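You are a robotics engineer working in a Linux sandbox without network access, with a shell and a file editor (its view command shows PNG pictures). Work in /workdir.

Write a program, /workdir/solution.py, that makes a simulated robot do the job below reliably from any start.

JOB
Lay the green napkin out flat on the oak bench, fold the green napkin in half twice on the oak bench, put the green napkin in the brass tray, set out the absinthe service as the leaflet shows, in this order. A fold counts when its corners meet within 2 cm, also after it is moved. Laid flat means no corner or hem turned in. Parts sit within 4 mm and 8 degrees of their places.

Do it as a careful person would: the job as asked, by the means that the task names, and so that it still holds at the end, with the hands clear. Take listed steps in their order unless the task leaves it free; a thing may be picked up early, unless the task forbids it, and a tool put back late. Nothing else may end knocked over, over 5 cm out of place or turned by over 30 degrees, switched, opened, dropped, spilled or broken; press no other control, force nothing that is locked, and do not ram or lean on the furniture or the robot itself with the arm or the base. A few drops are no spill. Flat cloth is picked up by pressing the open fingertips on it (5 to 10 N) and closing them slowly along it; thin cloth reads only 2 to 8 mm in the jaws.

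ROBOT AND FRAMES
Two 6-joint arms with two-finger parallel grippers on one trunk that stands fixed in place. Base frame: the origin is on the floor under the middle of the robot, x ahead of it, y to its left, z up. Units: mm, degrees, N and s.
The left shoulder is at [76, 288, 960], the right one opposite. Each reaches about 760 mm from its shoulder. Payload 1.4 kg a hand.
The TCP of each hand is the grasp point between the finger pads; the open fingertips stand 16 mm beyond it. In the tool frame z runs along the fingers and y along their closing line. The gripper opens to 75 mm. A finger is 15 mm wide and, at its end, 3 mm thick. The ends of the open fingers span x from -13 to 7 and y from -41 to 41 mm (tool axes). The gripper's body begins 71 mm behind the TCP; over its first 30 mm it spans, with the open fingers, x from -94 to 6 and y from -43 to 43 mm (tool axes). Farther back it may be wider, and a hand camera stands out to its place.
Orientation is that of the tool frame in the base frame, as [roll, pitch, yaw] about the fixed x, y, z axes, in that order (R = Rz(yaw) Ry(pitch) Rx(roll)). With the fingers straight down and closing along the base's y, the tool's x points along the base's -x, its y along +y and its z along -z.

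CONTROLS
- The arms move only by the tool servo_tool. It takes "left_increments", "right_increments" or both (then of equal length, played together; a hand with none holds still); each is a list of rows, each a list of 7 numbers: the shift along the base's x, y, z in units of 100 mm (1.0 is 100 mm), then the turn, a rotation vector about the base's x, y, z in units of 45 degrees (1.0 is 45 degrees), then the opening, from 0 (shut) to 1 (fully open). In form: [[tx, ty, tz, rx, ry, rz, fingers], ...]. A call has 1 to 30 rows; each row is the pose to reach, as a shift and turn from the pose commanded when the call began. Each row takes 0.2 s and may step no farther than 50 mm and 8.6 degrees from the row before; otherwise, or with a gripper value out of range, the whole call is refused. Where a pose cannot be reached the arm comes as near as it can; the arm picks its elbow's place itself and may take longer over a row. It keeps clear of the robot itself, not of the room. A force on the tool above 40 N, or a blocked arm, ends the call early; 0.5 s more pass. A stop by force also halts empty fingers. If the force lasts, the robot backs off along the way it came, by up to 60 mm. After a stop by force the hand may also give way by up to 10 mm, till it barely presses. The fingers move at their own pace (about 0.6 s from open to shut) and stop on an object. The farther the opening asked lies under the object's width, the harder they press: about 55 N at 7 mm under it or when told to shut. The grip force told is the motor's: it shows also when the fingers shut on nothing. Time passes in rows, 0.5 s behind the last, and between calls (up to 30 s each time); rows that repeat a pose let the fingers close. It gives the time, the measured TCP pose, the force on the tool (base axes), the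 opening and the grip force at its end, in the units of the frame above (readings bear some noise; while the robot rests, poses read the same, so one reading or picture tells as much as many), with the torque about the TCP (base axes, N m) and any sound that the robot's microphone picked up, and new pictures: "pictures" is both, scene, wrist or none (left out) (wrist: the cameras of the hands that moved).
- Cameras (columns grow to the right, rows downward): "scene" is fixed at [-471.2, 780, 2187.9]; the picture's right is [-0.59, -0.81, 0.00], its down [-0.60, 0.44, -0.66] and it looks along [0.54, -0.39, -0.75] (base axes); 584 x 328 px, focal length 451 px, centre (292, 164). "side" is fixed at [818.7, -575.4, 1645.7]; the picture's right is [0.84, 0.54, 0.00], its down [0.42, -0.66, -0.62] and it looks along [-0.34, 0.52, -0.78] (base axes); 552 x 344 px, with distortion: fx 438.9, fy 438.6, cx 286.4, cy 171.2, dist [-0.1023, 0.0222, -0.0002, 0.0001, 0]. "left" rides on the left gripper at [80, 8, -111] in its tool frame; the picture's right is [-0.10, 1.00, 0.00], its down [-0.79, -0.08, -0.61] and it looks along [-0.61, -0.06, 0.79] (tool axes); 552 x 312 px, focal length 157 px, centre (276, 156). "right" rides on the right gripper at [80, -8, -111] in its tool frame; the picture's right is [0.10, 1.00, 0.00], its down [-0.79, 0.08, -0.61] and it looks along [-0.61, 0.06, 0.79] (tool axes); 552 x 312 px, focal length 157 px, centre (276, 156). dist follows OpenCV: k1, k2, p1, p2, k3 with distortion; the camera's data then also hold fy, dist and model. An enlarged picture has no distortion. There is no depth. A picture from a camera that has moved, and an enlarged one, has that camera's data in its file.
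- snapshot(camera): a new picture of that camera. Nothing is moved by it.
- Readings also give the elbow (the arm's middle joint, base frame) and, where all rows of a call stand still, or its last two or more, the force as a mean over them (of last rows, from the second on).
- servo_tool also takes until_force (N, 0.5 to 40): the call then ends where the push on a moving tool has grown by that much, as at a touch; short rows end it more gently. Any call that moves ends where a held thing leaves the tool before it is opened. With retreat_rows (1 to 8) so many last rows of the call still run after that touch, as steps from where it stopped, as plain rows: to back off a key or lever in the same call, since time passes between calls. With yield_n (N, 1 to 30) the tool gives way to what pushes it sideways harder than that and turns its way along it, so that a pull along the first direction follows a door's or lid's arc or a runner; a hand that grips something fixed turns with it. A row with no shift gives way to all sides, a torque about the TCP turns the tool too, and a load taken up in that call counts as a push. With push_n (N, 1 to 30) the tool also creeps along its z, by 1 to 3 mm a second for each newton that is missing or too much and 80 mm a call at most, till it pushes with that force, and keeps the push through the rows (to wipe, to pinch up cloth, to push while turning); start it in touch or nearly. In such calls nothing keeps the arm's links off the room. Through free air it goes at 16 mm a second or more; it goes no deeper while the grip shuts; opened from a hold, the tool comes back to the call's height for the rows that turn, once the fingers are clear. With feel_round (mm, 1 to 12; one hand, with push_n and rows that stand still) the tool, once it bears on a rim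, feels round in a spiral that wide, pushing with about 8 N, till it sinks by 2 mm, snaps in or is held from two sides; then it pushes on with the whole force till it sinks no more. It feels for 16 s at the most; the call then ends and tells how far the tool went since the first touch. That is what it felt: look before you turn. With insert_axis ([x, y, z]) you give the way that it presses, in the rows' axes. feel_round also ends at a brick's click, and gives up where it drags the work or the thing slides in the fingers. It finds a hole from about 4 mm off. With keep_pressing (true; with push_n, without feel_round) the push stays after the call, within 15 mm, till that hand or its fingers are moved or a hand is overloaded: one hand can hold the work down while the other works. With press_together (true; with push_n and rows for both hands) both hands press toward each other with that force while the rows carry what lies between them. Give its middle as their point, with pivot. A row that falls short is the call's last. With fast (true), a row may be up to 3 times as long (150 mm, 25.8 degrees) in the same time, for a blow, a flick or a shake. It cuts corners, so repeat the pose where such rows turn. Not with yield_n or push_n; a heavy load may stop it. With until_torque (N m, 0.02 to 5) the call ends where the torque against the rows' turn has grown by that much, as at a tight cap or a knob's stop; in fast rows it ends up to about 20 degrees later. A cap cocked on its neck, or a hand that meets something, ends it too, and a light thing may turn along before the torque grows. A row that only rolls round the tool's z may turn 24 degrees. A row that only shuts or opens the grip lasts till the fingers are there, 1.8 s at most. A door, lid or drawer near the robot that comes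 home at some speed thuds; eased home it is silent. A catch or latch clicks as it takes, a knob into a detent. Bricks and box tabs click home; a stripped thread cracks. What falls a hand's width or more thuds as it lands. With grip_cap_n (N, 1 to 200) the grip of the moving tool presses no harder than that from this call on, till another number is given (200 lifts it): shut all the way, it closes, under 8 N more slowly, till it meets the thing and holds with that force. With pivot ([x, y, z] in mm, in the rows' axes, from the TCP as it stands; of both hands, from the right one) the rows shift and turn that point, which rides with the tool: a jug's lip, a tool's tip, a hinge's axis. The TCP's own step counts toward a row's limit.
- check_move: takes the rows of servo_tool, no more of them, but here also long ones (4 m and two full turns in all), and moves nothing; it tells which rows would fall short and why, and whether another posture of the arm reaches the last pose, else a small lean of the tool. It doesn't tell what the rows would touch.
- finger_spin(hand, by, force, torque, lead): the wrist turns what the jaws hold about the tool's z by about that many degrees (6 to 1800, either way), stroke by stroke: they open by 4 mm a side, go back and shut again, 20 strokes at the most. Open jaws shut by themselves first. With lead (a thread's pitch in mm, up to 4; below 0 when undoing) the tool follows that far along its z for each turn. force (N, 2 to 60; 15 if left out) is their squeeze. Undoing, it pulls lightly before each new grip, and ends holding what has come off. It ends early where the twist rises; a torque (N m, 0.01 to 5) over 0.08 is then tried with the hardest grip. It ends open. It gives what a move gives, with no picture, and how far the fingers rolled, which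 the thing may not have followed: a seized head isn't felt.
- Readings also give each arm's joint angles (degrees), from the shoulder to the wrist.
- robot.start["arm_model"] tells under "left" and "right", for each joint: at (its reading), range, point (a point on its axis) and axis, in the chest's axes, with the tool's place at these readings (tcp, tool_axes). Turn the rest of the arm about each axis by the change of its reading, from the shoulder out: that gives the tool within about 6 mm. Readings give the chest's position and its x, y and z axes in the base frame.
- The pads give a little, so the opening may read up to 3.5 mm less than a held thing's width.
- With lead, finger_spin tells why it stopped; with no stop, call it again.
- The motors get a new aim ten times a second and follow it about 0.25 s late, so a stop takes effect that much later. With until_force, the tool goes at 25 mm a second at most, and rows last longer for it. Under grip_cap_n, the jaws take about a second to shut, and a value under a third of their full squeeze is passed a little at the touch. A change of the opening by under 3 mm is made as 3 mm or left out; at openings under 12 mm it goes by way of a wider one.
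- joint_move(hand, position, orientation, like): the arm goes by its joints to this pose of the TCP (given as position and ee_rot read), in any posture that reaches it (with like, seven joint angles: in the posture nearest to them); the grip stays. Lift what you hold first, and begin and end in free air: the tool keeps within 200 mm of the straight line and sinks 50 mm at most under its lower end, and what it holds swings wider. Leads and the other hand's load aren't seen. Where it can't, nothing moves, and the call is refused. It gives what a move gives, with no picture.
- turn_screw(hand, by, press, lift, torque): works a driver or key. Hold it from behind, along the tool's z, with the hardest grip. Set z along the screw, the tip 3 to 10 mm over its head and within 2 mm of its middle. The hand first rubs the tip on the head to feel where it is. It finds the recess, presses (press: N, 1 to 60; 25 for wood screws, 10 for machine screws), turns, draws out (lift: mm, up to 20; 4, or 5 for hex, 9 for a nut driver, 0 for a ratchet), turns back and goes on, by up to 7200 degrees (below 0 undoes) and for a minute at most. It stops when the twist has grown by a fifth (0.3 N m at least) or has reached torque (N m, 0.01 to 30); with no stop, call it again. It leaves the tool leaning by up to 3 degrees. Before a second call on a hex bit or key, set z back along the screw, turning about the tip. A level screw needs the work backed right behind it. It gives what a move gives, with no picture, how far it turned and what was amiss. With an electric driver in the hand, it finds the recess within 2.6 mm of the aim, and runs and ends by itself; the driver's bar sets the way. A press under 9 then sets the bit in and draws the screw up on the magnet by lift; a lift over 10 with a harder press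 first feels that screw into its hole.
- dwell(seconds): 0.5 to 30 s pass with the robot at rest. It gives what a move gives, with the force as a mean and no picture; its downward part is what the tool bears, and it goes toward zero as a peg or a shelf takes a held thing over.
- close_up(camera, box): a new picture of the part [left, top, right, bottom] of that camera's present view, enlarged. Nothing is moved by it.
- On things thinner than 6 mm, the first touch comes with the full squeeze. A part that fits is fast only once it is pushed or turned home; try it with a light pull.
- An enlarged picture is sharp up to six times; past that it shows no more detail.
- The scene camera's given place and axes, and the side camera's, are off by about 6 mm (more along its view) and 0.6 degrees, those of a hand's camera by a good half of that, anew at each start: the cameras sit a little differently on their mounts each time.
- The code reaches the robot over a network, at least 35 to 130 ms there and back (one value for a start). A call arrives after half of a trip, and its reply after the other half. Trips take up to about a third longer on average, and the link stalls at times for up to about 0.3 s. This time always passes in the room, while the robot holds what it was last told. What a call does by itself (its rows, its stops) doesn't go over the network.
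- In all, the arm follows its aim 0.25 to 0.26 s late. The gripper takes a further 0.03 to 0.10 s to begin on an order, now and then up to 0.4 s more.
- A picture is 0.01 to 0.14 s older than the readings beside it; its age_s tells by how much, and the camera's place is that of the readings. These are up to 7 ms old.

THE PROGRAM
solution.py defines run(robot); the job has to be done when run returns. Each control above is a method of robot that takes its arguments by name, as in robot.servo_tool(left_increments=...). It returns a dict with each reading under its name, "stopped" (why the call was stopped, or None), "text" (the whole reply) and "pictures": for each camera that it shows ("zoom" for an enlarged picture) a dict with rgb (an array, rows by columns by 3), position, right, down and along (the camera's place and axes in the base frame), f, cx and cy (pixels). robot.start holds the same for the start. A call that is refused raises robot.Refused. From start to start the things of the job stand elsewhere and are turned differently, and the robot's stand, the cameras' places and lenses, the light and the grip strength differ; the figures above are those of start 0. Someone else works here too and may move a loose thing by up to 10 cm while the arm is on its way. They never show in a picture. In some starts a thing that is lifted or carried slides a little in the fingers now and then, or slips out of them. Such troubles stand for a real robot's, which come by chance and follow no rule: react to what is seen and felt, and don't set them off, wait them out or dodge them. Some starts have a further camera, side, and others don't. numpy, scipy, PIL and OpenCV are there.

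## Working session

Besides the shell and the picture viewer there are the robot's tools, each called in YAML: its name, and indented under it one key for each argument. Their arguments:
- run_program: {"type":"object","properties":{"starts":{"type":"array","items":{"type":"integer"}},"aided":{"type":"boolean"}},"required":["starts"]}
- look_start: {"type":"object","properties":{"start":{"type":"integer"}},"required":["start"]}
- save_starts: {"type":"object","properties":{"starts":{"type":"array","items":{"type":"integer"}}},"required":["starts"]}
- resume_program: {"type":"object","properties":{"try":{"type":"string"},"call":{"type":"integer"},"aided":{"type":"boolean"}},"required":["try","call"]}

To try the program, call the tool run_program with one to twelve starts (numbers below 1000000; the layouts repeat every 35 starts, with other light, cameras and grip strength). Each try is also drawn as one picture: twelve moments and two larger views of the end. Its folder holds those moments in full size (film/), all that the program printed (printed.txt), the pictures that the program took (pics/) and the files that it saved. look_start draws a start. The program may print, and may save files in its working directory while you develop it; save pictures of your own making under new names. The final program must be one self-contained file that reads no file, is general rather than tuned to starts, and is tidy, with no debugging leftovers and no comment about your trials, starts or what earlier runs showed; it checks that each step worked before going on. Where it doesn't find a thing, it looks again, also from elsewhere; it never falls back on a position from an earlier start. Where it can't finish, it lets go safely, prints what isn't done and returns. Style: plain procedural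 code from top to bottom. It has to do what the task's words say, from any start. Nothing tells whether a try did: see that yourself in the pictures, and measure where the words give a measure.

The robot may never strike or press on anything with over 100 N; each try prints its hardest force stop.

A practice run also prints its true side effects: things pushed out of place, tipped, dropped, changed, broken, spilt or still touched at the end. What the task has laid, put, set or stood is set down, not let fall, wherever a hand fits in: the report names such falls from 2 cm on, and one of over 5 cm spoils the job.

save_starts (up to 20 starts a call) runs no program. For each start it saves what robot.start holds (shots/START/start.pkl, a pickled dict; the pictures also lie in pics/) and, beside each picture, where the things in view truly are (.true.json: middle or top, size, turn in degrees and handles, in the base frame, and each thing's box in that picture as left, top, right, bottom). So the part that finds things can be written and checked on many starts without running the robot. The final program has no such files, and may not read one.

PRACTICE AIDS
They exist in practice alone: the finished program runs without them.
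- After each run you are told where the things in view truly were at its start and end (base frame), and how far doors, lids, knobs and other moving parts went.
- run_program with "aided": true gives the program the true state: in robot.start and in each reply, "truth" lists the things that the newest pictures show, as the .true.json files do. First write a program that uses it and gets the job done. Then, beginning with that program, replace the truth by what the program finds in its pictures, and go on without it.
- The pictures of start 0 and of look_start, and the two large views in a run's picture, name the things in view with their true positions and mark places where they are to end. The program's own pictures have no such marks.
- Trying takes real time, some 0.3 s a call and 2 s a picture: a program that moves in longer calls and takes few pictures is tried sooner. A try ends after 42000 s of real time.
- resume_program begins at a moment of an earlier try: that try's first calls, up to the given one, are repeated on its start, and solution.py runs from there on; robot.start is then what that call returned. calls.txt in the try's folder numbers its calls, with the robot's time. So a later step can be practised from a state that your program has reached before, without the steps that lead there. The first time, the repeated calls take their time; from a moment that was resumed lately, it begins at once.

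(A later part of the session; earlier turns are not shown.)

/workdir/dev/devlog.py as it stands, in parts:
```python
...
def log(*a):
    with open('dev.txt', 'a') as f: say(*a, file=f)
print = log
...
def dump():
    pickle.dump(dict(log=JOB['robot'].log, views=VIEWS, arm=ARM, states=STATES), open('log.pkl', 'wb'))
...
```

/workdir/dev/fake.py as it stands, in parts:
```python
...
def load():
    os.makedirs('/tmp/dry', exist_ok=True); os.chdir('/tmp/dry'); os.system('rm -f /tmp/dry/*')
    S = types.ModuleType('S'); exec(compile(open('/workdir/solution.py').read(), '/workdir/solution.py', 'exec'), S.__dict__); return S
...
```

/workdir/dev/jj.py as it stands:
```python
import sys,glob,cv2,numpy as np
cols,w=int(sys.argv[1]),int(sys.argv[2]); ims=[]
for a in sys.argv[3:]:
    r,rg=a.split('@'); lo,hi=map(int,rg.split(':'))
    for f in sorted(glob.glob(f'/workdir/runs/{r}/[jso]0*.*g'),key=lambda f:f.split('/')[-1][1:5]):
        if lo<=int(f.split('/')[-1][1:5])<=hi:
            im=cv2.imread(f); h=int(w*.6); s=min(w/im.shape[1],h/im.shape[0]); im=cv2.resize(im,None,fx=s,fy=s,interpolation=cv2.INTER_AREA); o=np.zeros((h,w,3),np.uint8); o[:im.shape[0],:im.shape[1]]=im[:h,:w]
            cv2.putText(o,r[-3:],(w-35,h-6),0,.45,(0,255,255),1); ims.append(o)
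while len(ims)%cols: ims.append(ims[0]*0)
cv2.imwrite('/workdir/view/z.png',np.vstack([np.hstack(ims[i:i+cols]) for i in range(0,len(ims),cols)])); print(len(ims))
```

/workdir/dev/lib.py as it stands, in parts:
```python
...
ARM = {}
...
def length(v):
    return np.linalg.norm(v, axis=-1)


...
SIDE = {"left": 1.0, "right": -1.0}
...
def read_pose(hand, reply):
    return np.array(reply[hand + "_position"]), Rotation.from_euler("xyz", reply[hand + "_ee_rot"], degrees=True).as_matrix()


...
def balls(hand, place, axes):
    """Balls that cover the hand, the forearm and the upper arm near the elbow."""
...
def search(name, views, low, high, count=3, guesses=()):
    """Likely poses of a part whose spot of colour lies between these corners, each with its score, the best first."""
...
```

View /workdir/view/z.png

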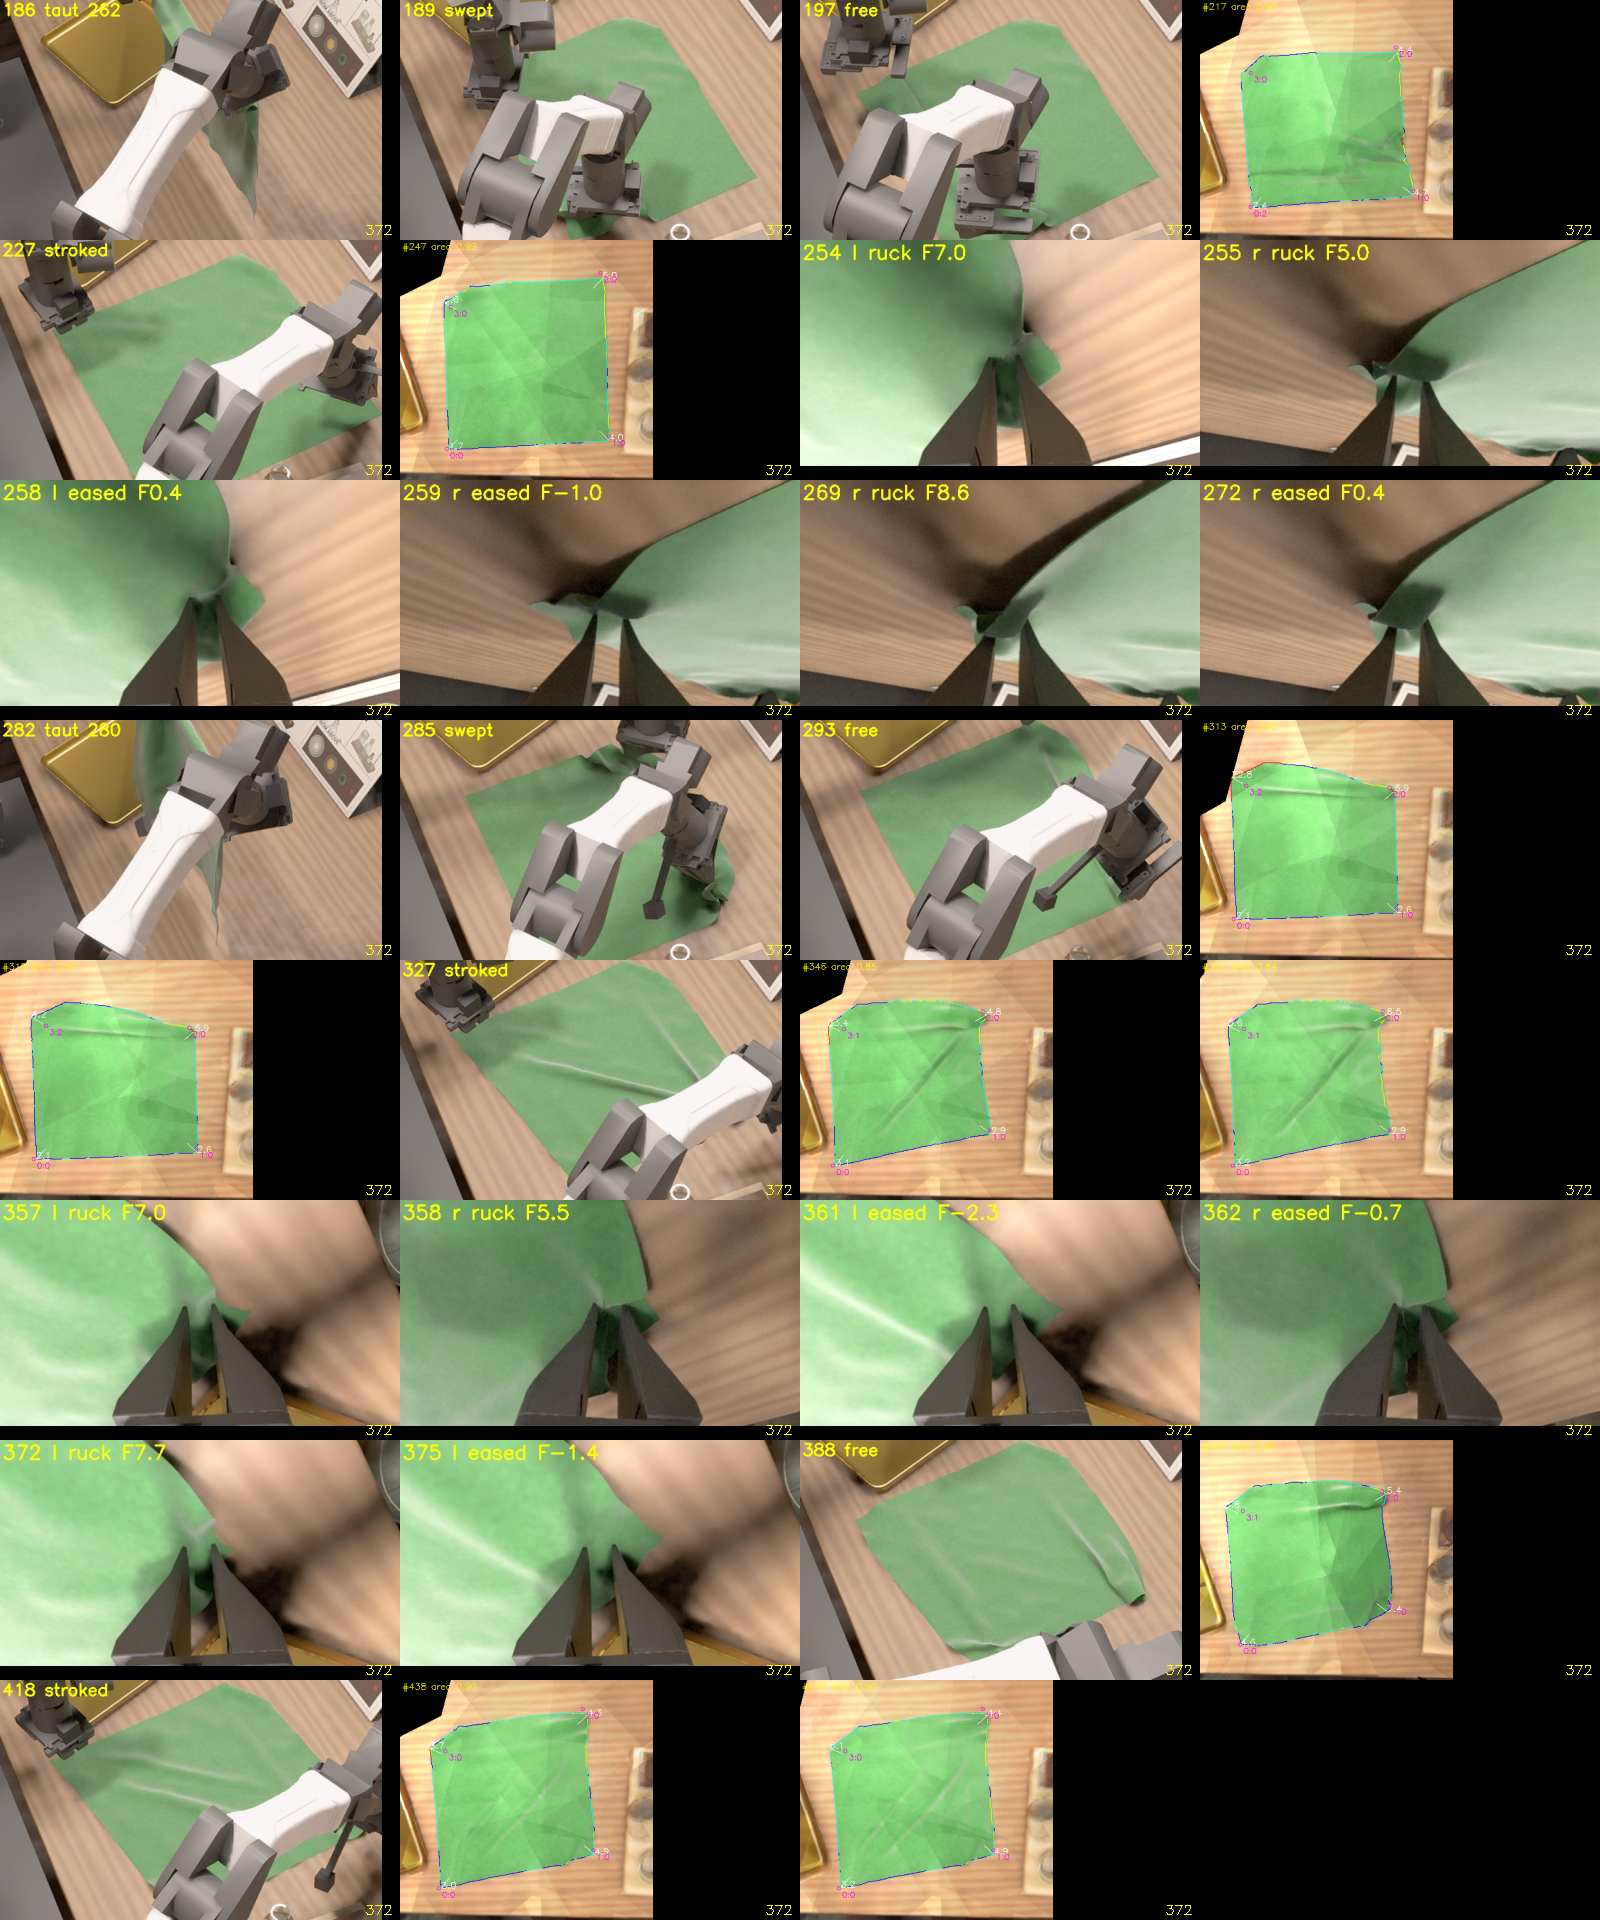

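```bash
cd /workdir/runs; rm /workdir/view/z.png; python3 -c "
import cv2,numpy as np
fs=['101_start379/pics/507_right.png','101_start379/pics/516_right.png','101_start376/pics/450_left.png','101_start376/pics/459_left.png']
im=[cv2.resize(cv2.imread(f),None,fx=1.2,fy=1.2) for f in fs]
cv2.imwrite('/workdir/view/z.png',np.vstack([np.hstack(im[:2]),np.hstack(im[2:])]))"
```

```text
(no output)
```

View /workdir/view/z.png

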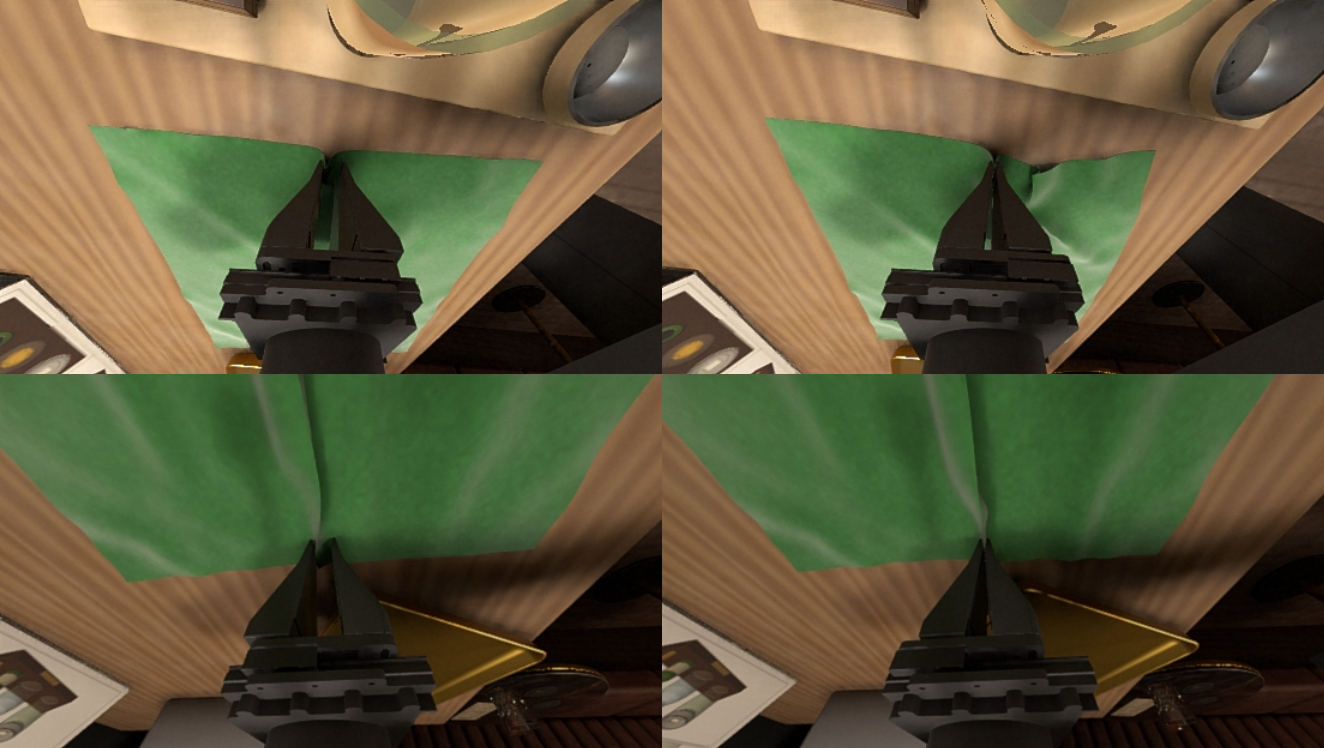

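```bash
cd /workdir/dev; python3 jj.py 5 320 '101*380@90:370'; grep -E "pass|take|sides|corners|taut|triangle" ../runs/101_start380/dev.txt | grep -v mark | cut -c1-200
```

```text
40
== pass 60 heap 1 0
   corners [([338.0, -68.0], 85, 5.8), ([420.0, -54.0], 68, 11.5), ([306.0, -36.0], 19, 13.2), ([465.0, -28.0], 144, 14.1)]
   take 0 right lean 0 body->-180 cam->-171 q=[42. 50. 88. 43. 90. 33.]
taut 329 #127 [[359, -119, 1039], [398, -47, 788], [395, 298, 913], [382, 133, 927]] 0.14 1086.0
triangle #132 [[540, -114, 752], [308, -50, 744], [428, 304, 736], [439, 130, 736]] 0.62 800.0
   corners [([307.0, -64.0], 27, 3.0), ([587.0, 226.0], -135, 10.7), ([442.0, 281.0], -68, 19.9), ([656.0, -111.0], 167, 23.8)]
   take 19 left lean 12 body->117 cam->117 q=[ 50.  51.  84.  33.  87. -13.]
taut 256 #157 [[382, -57, 1088], [392, 192, 1083], [432, 206, 821], [501, 49, 924]] 0.15 1136.0
   sides [291. 351. 334. 203.] diag [470. 321.] h [ 5.  6.  0. 24.]
== pass 90 heap 1 0
   take 6 left lean 12 body->132 cam->132 q=[ 26.  62.  63.  44.  86. -22.]
   corners []
   corners [([283.0, 117.0], 54, 16.1)]
   corners []
   corners [([411.0, 228.0], -142, 20.7)]
   take 3 right lean 6 body->179 cam->179 q=[49. 67. 53. 56. 95. 50.]
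taut 278 #264 [[412, -103, 991], [336, 95, 811], [389, 181, 961], [411, 100, 875]] 0.19 1085.0
triangle #269 [[572, -72, 736], [317, 92, 755], [466, 179, 741], [444, 93, 736]] 0.47 790.0
   corners [([320.0, 102.0], -22, 9.9), ([614.0, 200.0], -159, 22.2), ([608.0, 197.0], -176, 25.6)]
   corners [([320.0, 101.0], -22, 10.1), ([487.0, 248.0], -73, 15.5), ([614.0, 200.0], -162, 23.8), ([608.0, 197.0], -175, 25.4)]
   take 13 left lean 0 body->-180 cam->105 q=[ 39.  48.  91.  41.  90. -35.]
taut 282 #298 [[435, -94, 1040], [383, 225, 1074], [399, 220, 823], [439, -72, 866]] 0.1 1129.0
   sides [195. 359. 320. 352.] diag [416. 450.] h [ 0. 14.  0. 23.]
   sides [250. 353. 351. 341.] diag [478. 431.] h [ 0. 14.  0. 23.]
```

View /workdir/view/z.png

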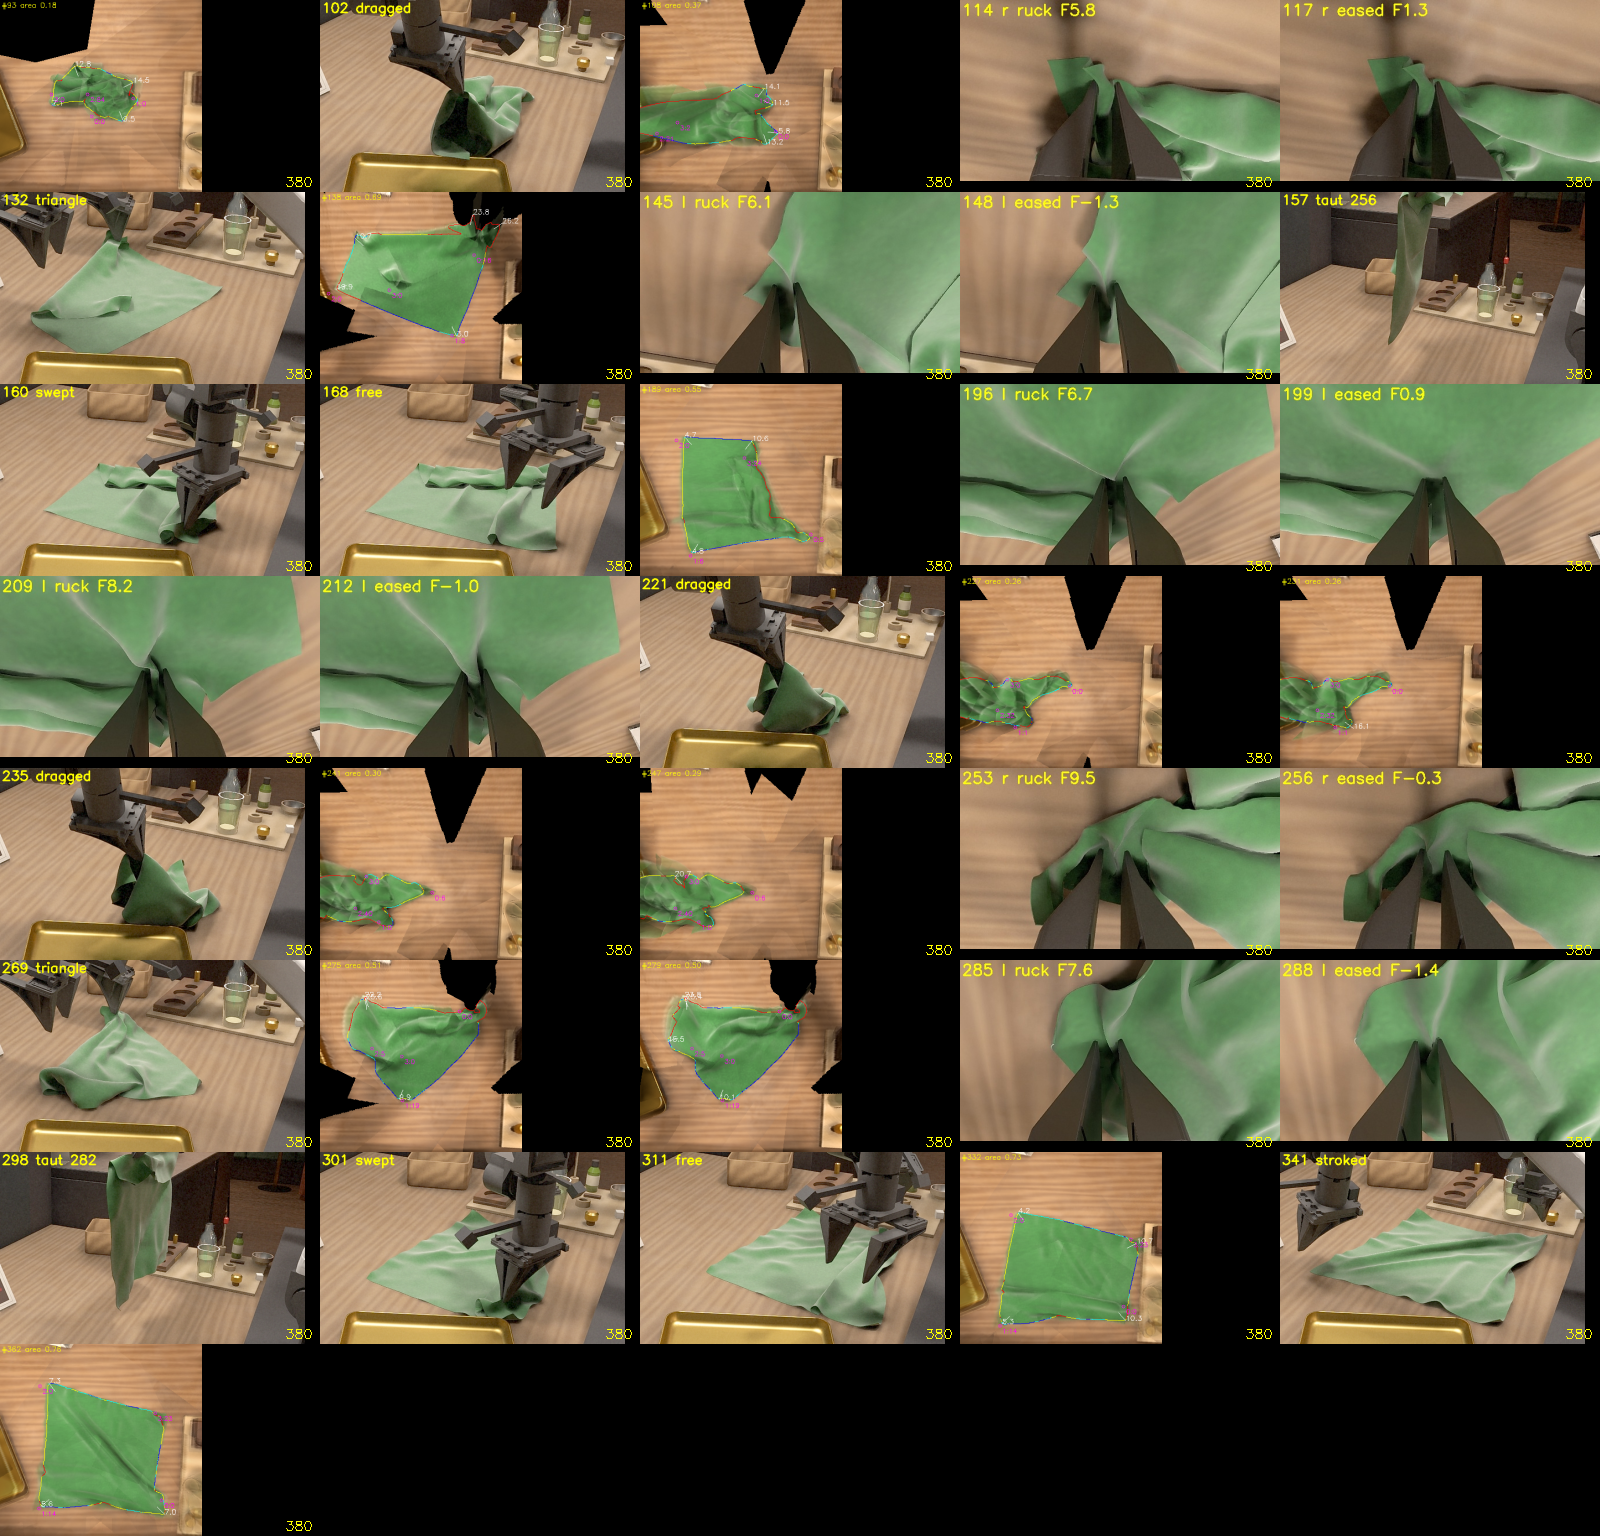

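```bash
cd /workdir/dev; cat > j1.py <<'E'
import sys,glob,cv2,numpy as np,re
ims=[]; w=260; h=190
def add(im,r):
    s=min(w/im.shape[1],h/im.shape[0]); im=cv2.resize(im,None,fx=s,fy=s,interpolation=cv2.INTER_AREA); o=np.zeros((h,w,3),np.uint8); o[:im.shape[0],:im.shape[1]]=im[:h,:w]; cv2.putText(o,r,(3,h-6),0,.45,(0,255,255),1); ims.append(o)
for d in sorted(sum([glob.glob(f'/workdir/runs/{r}') for r in sys.argv[1:]],[])):
    n=lambda f:int(f.split('/')[-1][1:5]); js=sorted(glob.glob(d+'/j0*')); os_=[f for f in sorted(glob.glob(d+'/o0*')) if n(f)<n(js[0])]; ss=[f for f in sorted(glob.glob(d+'/s0*')) if n(f)<n(js[0])]
    v=re.search(r'VARIANT (\S*)',open(d+'/dev.txt').read()); t=d[-3:]+' '+(v.group(1) if v else '')
    im=cv2.imread(ss[-1]); H,W=im.shape[:2]; add(im[H//5:,W//6:W*5//6],t); add(cv2.imread(os_[-1])[130:300,100:340],t); im=cv2.imread(js[0]); W=im.shape[1]; add(im[:,W//8:W*7//8],t)
cv2.imwrite('/workdir/view/z.png',np.vstack([np.hstack(ims[i:i+6]) for i in range(0,len(ims),6)]))
E
rm -f ../view/z.png; python3 j1.py '101*'
```

```text
(no output)
```

View /workdir/view/z.png

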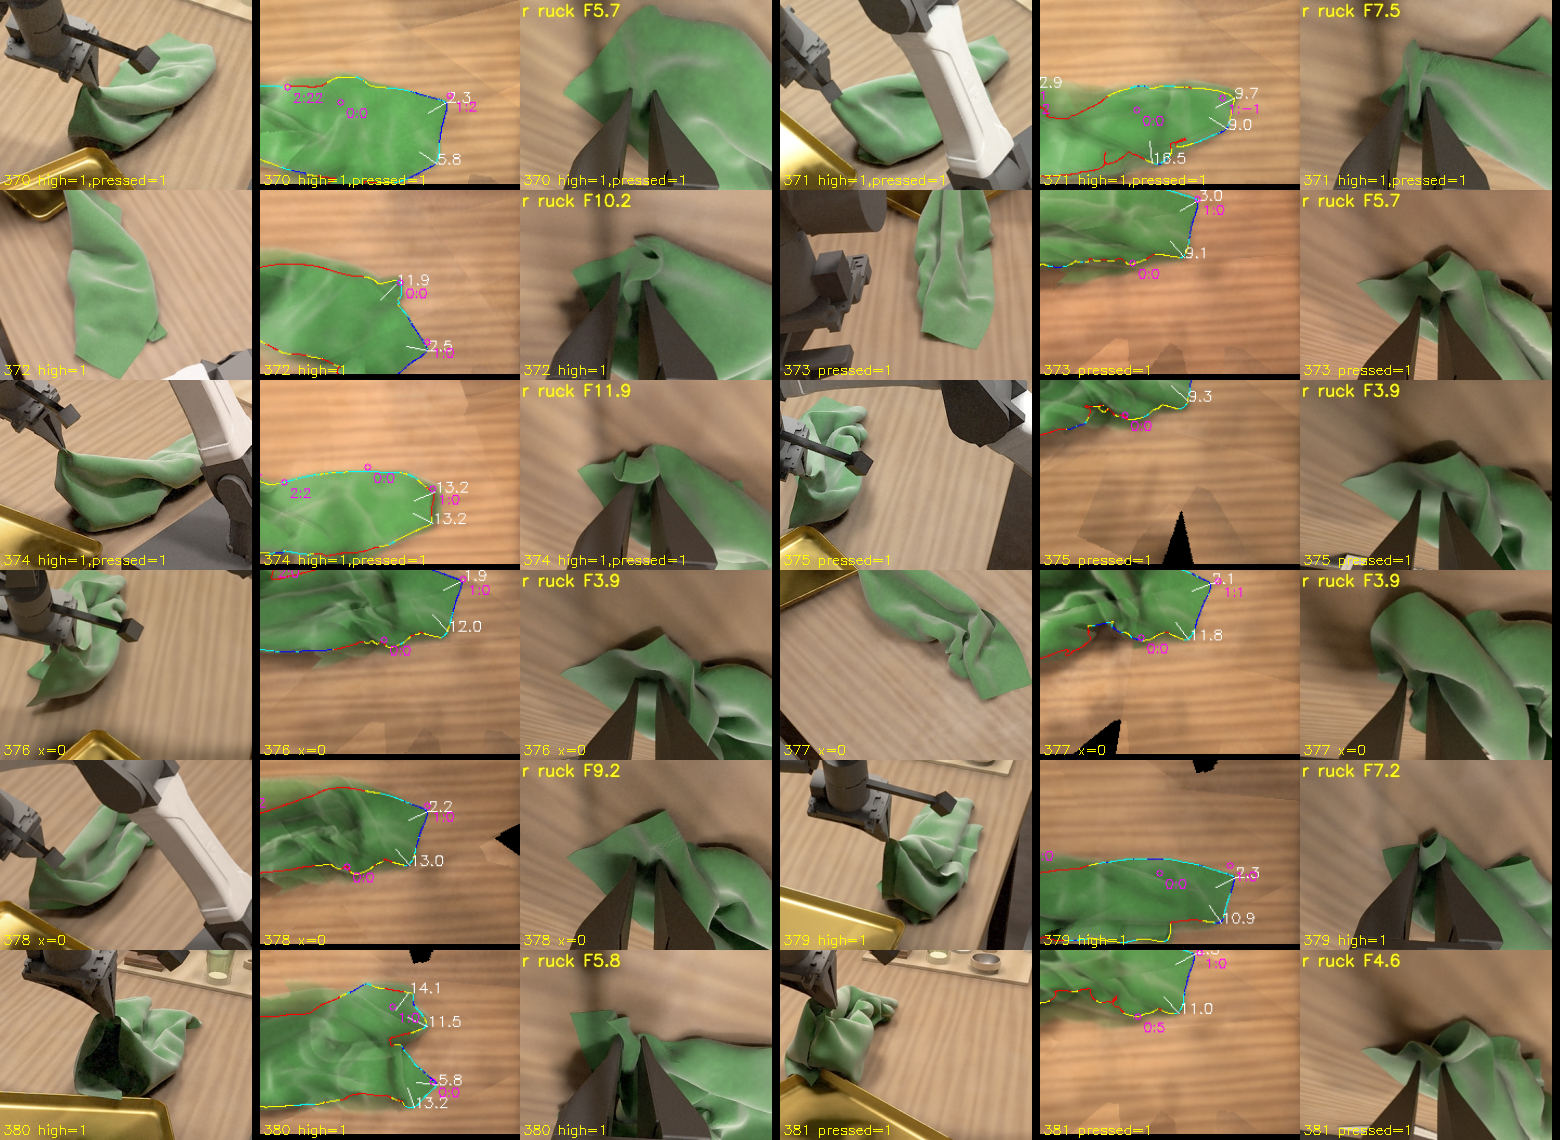

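```bash
cd /workdir/dev; sed -i 's|f./workdir/runs/{r}/\[jso\]0\*.\*g.|f"/workdir/runs/{r}/[{os.environ.get(chr(75),chr(106)+chr(115)+chr(111))}]0*.*g"|; s/^import sys,/import os,sys,/' jj.py; rm -f ../view/z.png; K=so python3 jj.py 6 270 '101*373@130:430' '101*377@150:270' '101*376@183:260'; grep -h -E "pass|sides|taut" ../runs/101_start37[376]/dev.txt | grep -v mark | cut -c1-200
```

```text
36
== pass 60 heap 1 0
taut 325 #180 [[351, 79, 803], [382, -56, 1010], [424, 215, 920], [366, 320, 908]] 0.2 1082.0
taut 277 #225 [[405, 275, 1101], [412, -28, 1064], [441, -55, 810], [401, 306, 823]] 0.13 1141.0
   sides [260. 351. 351. 369.] diag [435. 501.] h [1. 0. 0. 2.]
   sides [262. 341. 369. 371.] diag [482. 463.] h [0. 0. 0. 2.]
   sides [317. 360. 374. 375.] diag [479. 527.] h [0. 0. 0. 2.]
   sides [300. 338. 372. 372.] diag [486. 488.] h [0. 0. 0. 2.]
   sides [323. 362. 375. 375.] diag [483. 530.] h [0. 0. 0. 2.]
   sides [299. 333. 371. 372.] diag [478. 490.] h [0. 0. 0. 2.]
== pass 90 pair -1.0 6.308634170801294
taut 282 #429 [[379, 290, 797], [372, -67, 817], [389, -18, 1083], [402, 290, 1091]] 0.13 1133.0
   sides [368. 361. 335. 370.] diag [509. 503.] h [ 6.  0. 15.  2.]
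   sides [367. 370. 374. 374.] diag [524. 526.] h [ 6.  0. 12.  3.]
== pass 60 heap 1 0
taut 349 #189 [[391, 28, 854], [367, -18, 1013], [416, 251, 915], [438, 377, 939]] 0.18 1079.0
taut 197 #217 [[401, 288, 1095], [388, 63, 1071], [376, 87, 822], [443, 301, 845]] 0.14 1142.0
   sides [262. 371. 290. 275.] diag [409. 435.] h [12.  0.  0.  0.]
== pass 90 pair 1.0 5.107292655739547
taut 288 #288 [[409, 317, 1098], [424, 29, 1091], [439, -25, 829], [409, 335, 831]] 0.2 1140.0
   sides [291. 373. 313. 365.] diag [497. 455.] h [ 0. 14.  0.  1.]
   sides [374. 374. 362. 372.] diag [523. 525.] h [ 0. 13.  0.  8.]
   sides [374. 373. 374. 373.] diag [533. 523.] h [ 0. 13.  0.  8.]
== pass 60 heap 1 0
taut 351 #166 [[348, 28, 777], [372, -53, 1035], [433, 185, 939], [424, 337, 918]] 0.23 1085.0
taut 288 #209 [[390, 288, 1104], [401, -11, 1085], [430, -41, 818], [423, 307, 829]] 0.13 1135.0
   sides [324. 330. 290. 366.] diag [495. 429.] h [0. 0. 0. 0.]
   sides [325. 334. 361. 366.] diag [528. 448.] h [0. 0. 0. 0.]
== pass 90 pair -1.0 6.368355407269849
taut 272 #288 [[342, 277, 807], [359, -25, 814], [373, -4, 1090], [409, 261, 1080]] 0.1 1130.0
   sides [370. 353. 368. 371.] diag [530. 504.] h [ 0. 10. 10.  0.]
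   sides [373. 372. 374. 375.] diag [529. 527.] h [0. 6. 9. 0.]
```

View /workdir/view/z.png

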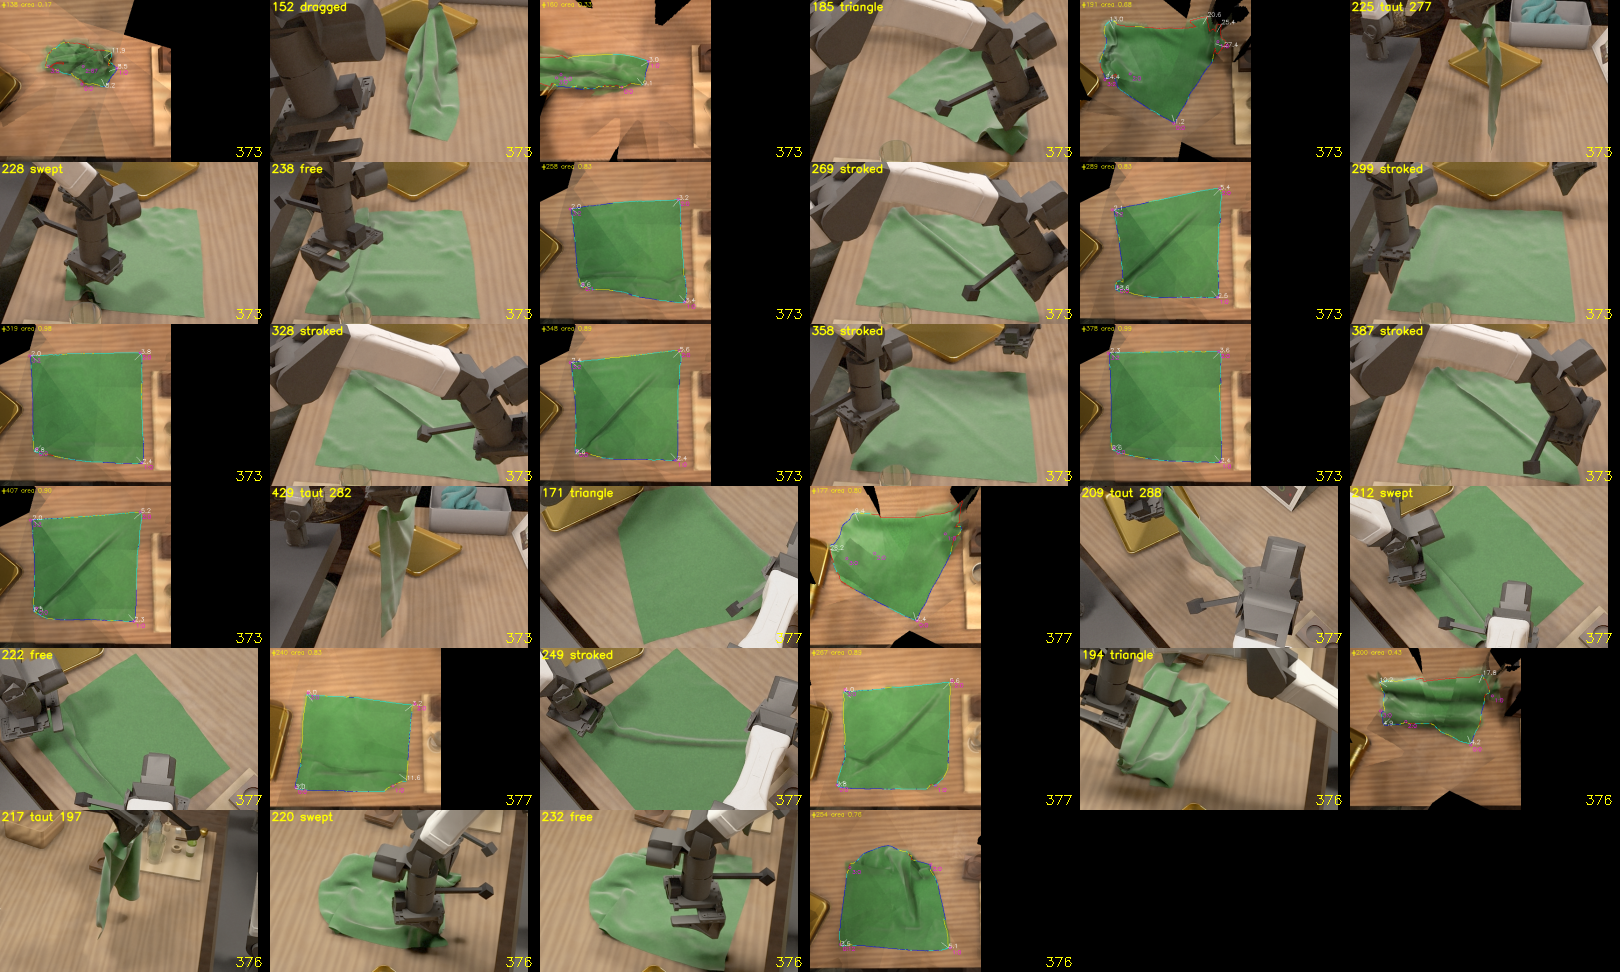

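```bash
cd /workdir/dev; cat > t_meet2.py <<'E'
import pickle,numpy as np,glob,re
from lib import *
np.set_printoptions(precision=0,suppress=True,linewidth=190)
rows=[]
for f in sorted(glob.glob('/workdir/runs/09[3-9]_*/log.pkl')+glob.glob('/workdir/runs/10*/log.pkl')):
    d=pickle.load(open(f,'rb')); ARM.update(d['arm']); best=[]
    for k,(n,kw,r,_) in enumerate(d['log']):
        if n!='servo_tool': continue
        Q={h:read_pose(h,r) for h in SIDE}
        if length(Q['left'][0]-Q['right'][0])>520: continue
        a,b=(balls(h,*Q[h]) for h in SIDE); D=cdist(a[:,:3],b[:,:3])-a[:,3:]-b[:,3]; i,j=np.unravel_index(D.argmin(),D.shape)
        bad='meet the other arm' in r['text']
        rows.append((bad,D,f[-20:-8],k,Q))
        if bad: print(f[-20:-8],k,round(D.min()),i,j,'arm balls',D[:,17:].min(0),Q['left'][0],np.array(r['left_joint angles']),np.array(r['right_joint angles']))
pickle.dump(rows,open('/tmp/meet.pkl','wb'))
G=np.array([np.minimum(D,D.T) for bad,D,*_ in rows if not bad]).min(0)
print('min room in clean cases'); print(G[[0,1,2,4,22,23]][:,[0,1,2,4,17,18,19,20,21,22,23]])
E
python3 t_meet2.py
```

```text
100_start360 178 46 0 19 arm balls [ 81.  65.  46.  64.  98. 131. 158.] [252. -11. 933.] [ 65.  25.   0.  84.  73.  90. -77.] [22. 62.  0. 56. 41. 91. 26.]
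100_start360 179 45 0 19 arm balls [ 81.  64.  45.  64.  98. 132. 159.] [252. -11. 933.] [ 65.  25.   0.  84.  73.  90. -76.] [22. 62.  0. 56. 41. 91. 26.]
100_start360 181 36 0 19 arm balls [ 87.  59.  36.  51.  83. 126. 158.] [260.  -7. 913.] [ 64.  26.   0.  87.  69.  90. -75.] [22. 62.  0. 56. 41. 91. 26.]
100_start365 403 46 4 18 arm balls [ 53.  46.  47.  55.  81. 119. 160.] [301. -47. 923.] [ 56.  38.   0.  66.  81. 106. 102.] [13. 61.  0. 55. 53. 88. 12.]
100_start365 583 -16 0 17 arm balls [-16.  20.  71. 110. 154. 205. 254.] [ 284. -146.  833.] [ 76.  60.   0.  56.  55. 124. -20.] [ -6.  47.   0.  68.  74.  63. 112.]
101_start371 558 -63 0 21 arm balls [ 42.   1. -16. -58. -63. -27.  25.] [290. -55. 876.] [ 62.  47.   0.  63.  69. 102.  -1.] [  31.   36.    0.   72.   61.   79. -107.]
101_start375 383 -20 0 18 arm balls [-13. -20.   5.  19.  53.  96. 147.] [ 284. -113.  847.] [ 72.  41.   0.  83.  36. 114. -18.] [ 29.  40.   0.  65.  66.  82. -93.]
101_start379 252 52 11 21 arm balls [122.  86.  68.  56.  52.  71. 110.] [309. -13. 918.] [ 53.  28.   0.  83.  58.  89. -19.] [19. 61.  0. 56. 32. 96.  6.]
101_start379 255 50 5 20 arm balls [134.  93.  69.  50.  59.  76. 109.] [308. -17. 921.] [53. 25.  0. 86. 54. 92.  1.] [19. 61.  0. 56. 32. 96.  6.]
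101_start379 257 50 5 20 arm balls [134.  93.  69.  50.  59.  76. 109.] [308. -17. 921.] [53. 25.  0. 86. 54. 92.  1.] [19. 61.  0. 56. 32. 96.  6.]
min room in clean cases
[[ 6.  9. 19. -6. -9. -8. -0. -8. -8. 10. 30.]
 [ 9. 51. 52. 12. 32. 34. 52. 40. 23. 20. 16.]
 [19. 52. 86. 19. 78. 84. 83. 46. 25. 34. 28.]
 [-6. 12. 19. 16. 47. 33. 38. 23. 33. 21. 18.]
 [10. 20. 34. 21. 54. 60. 70. 37. 26. 37. 25.]
 [30. 16. 28. 18. 18. 16. 20. 11.  7. 25. 55.]]
```

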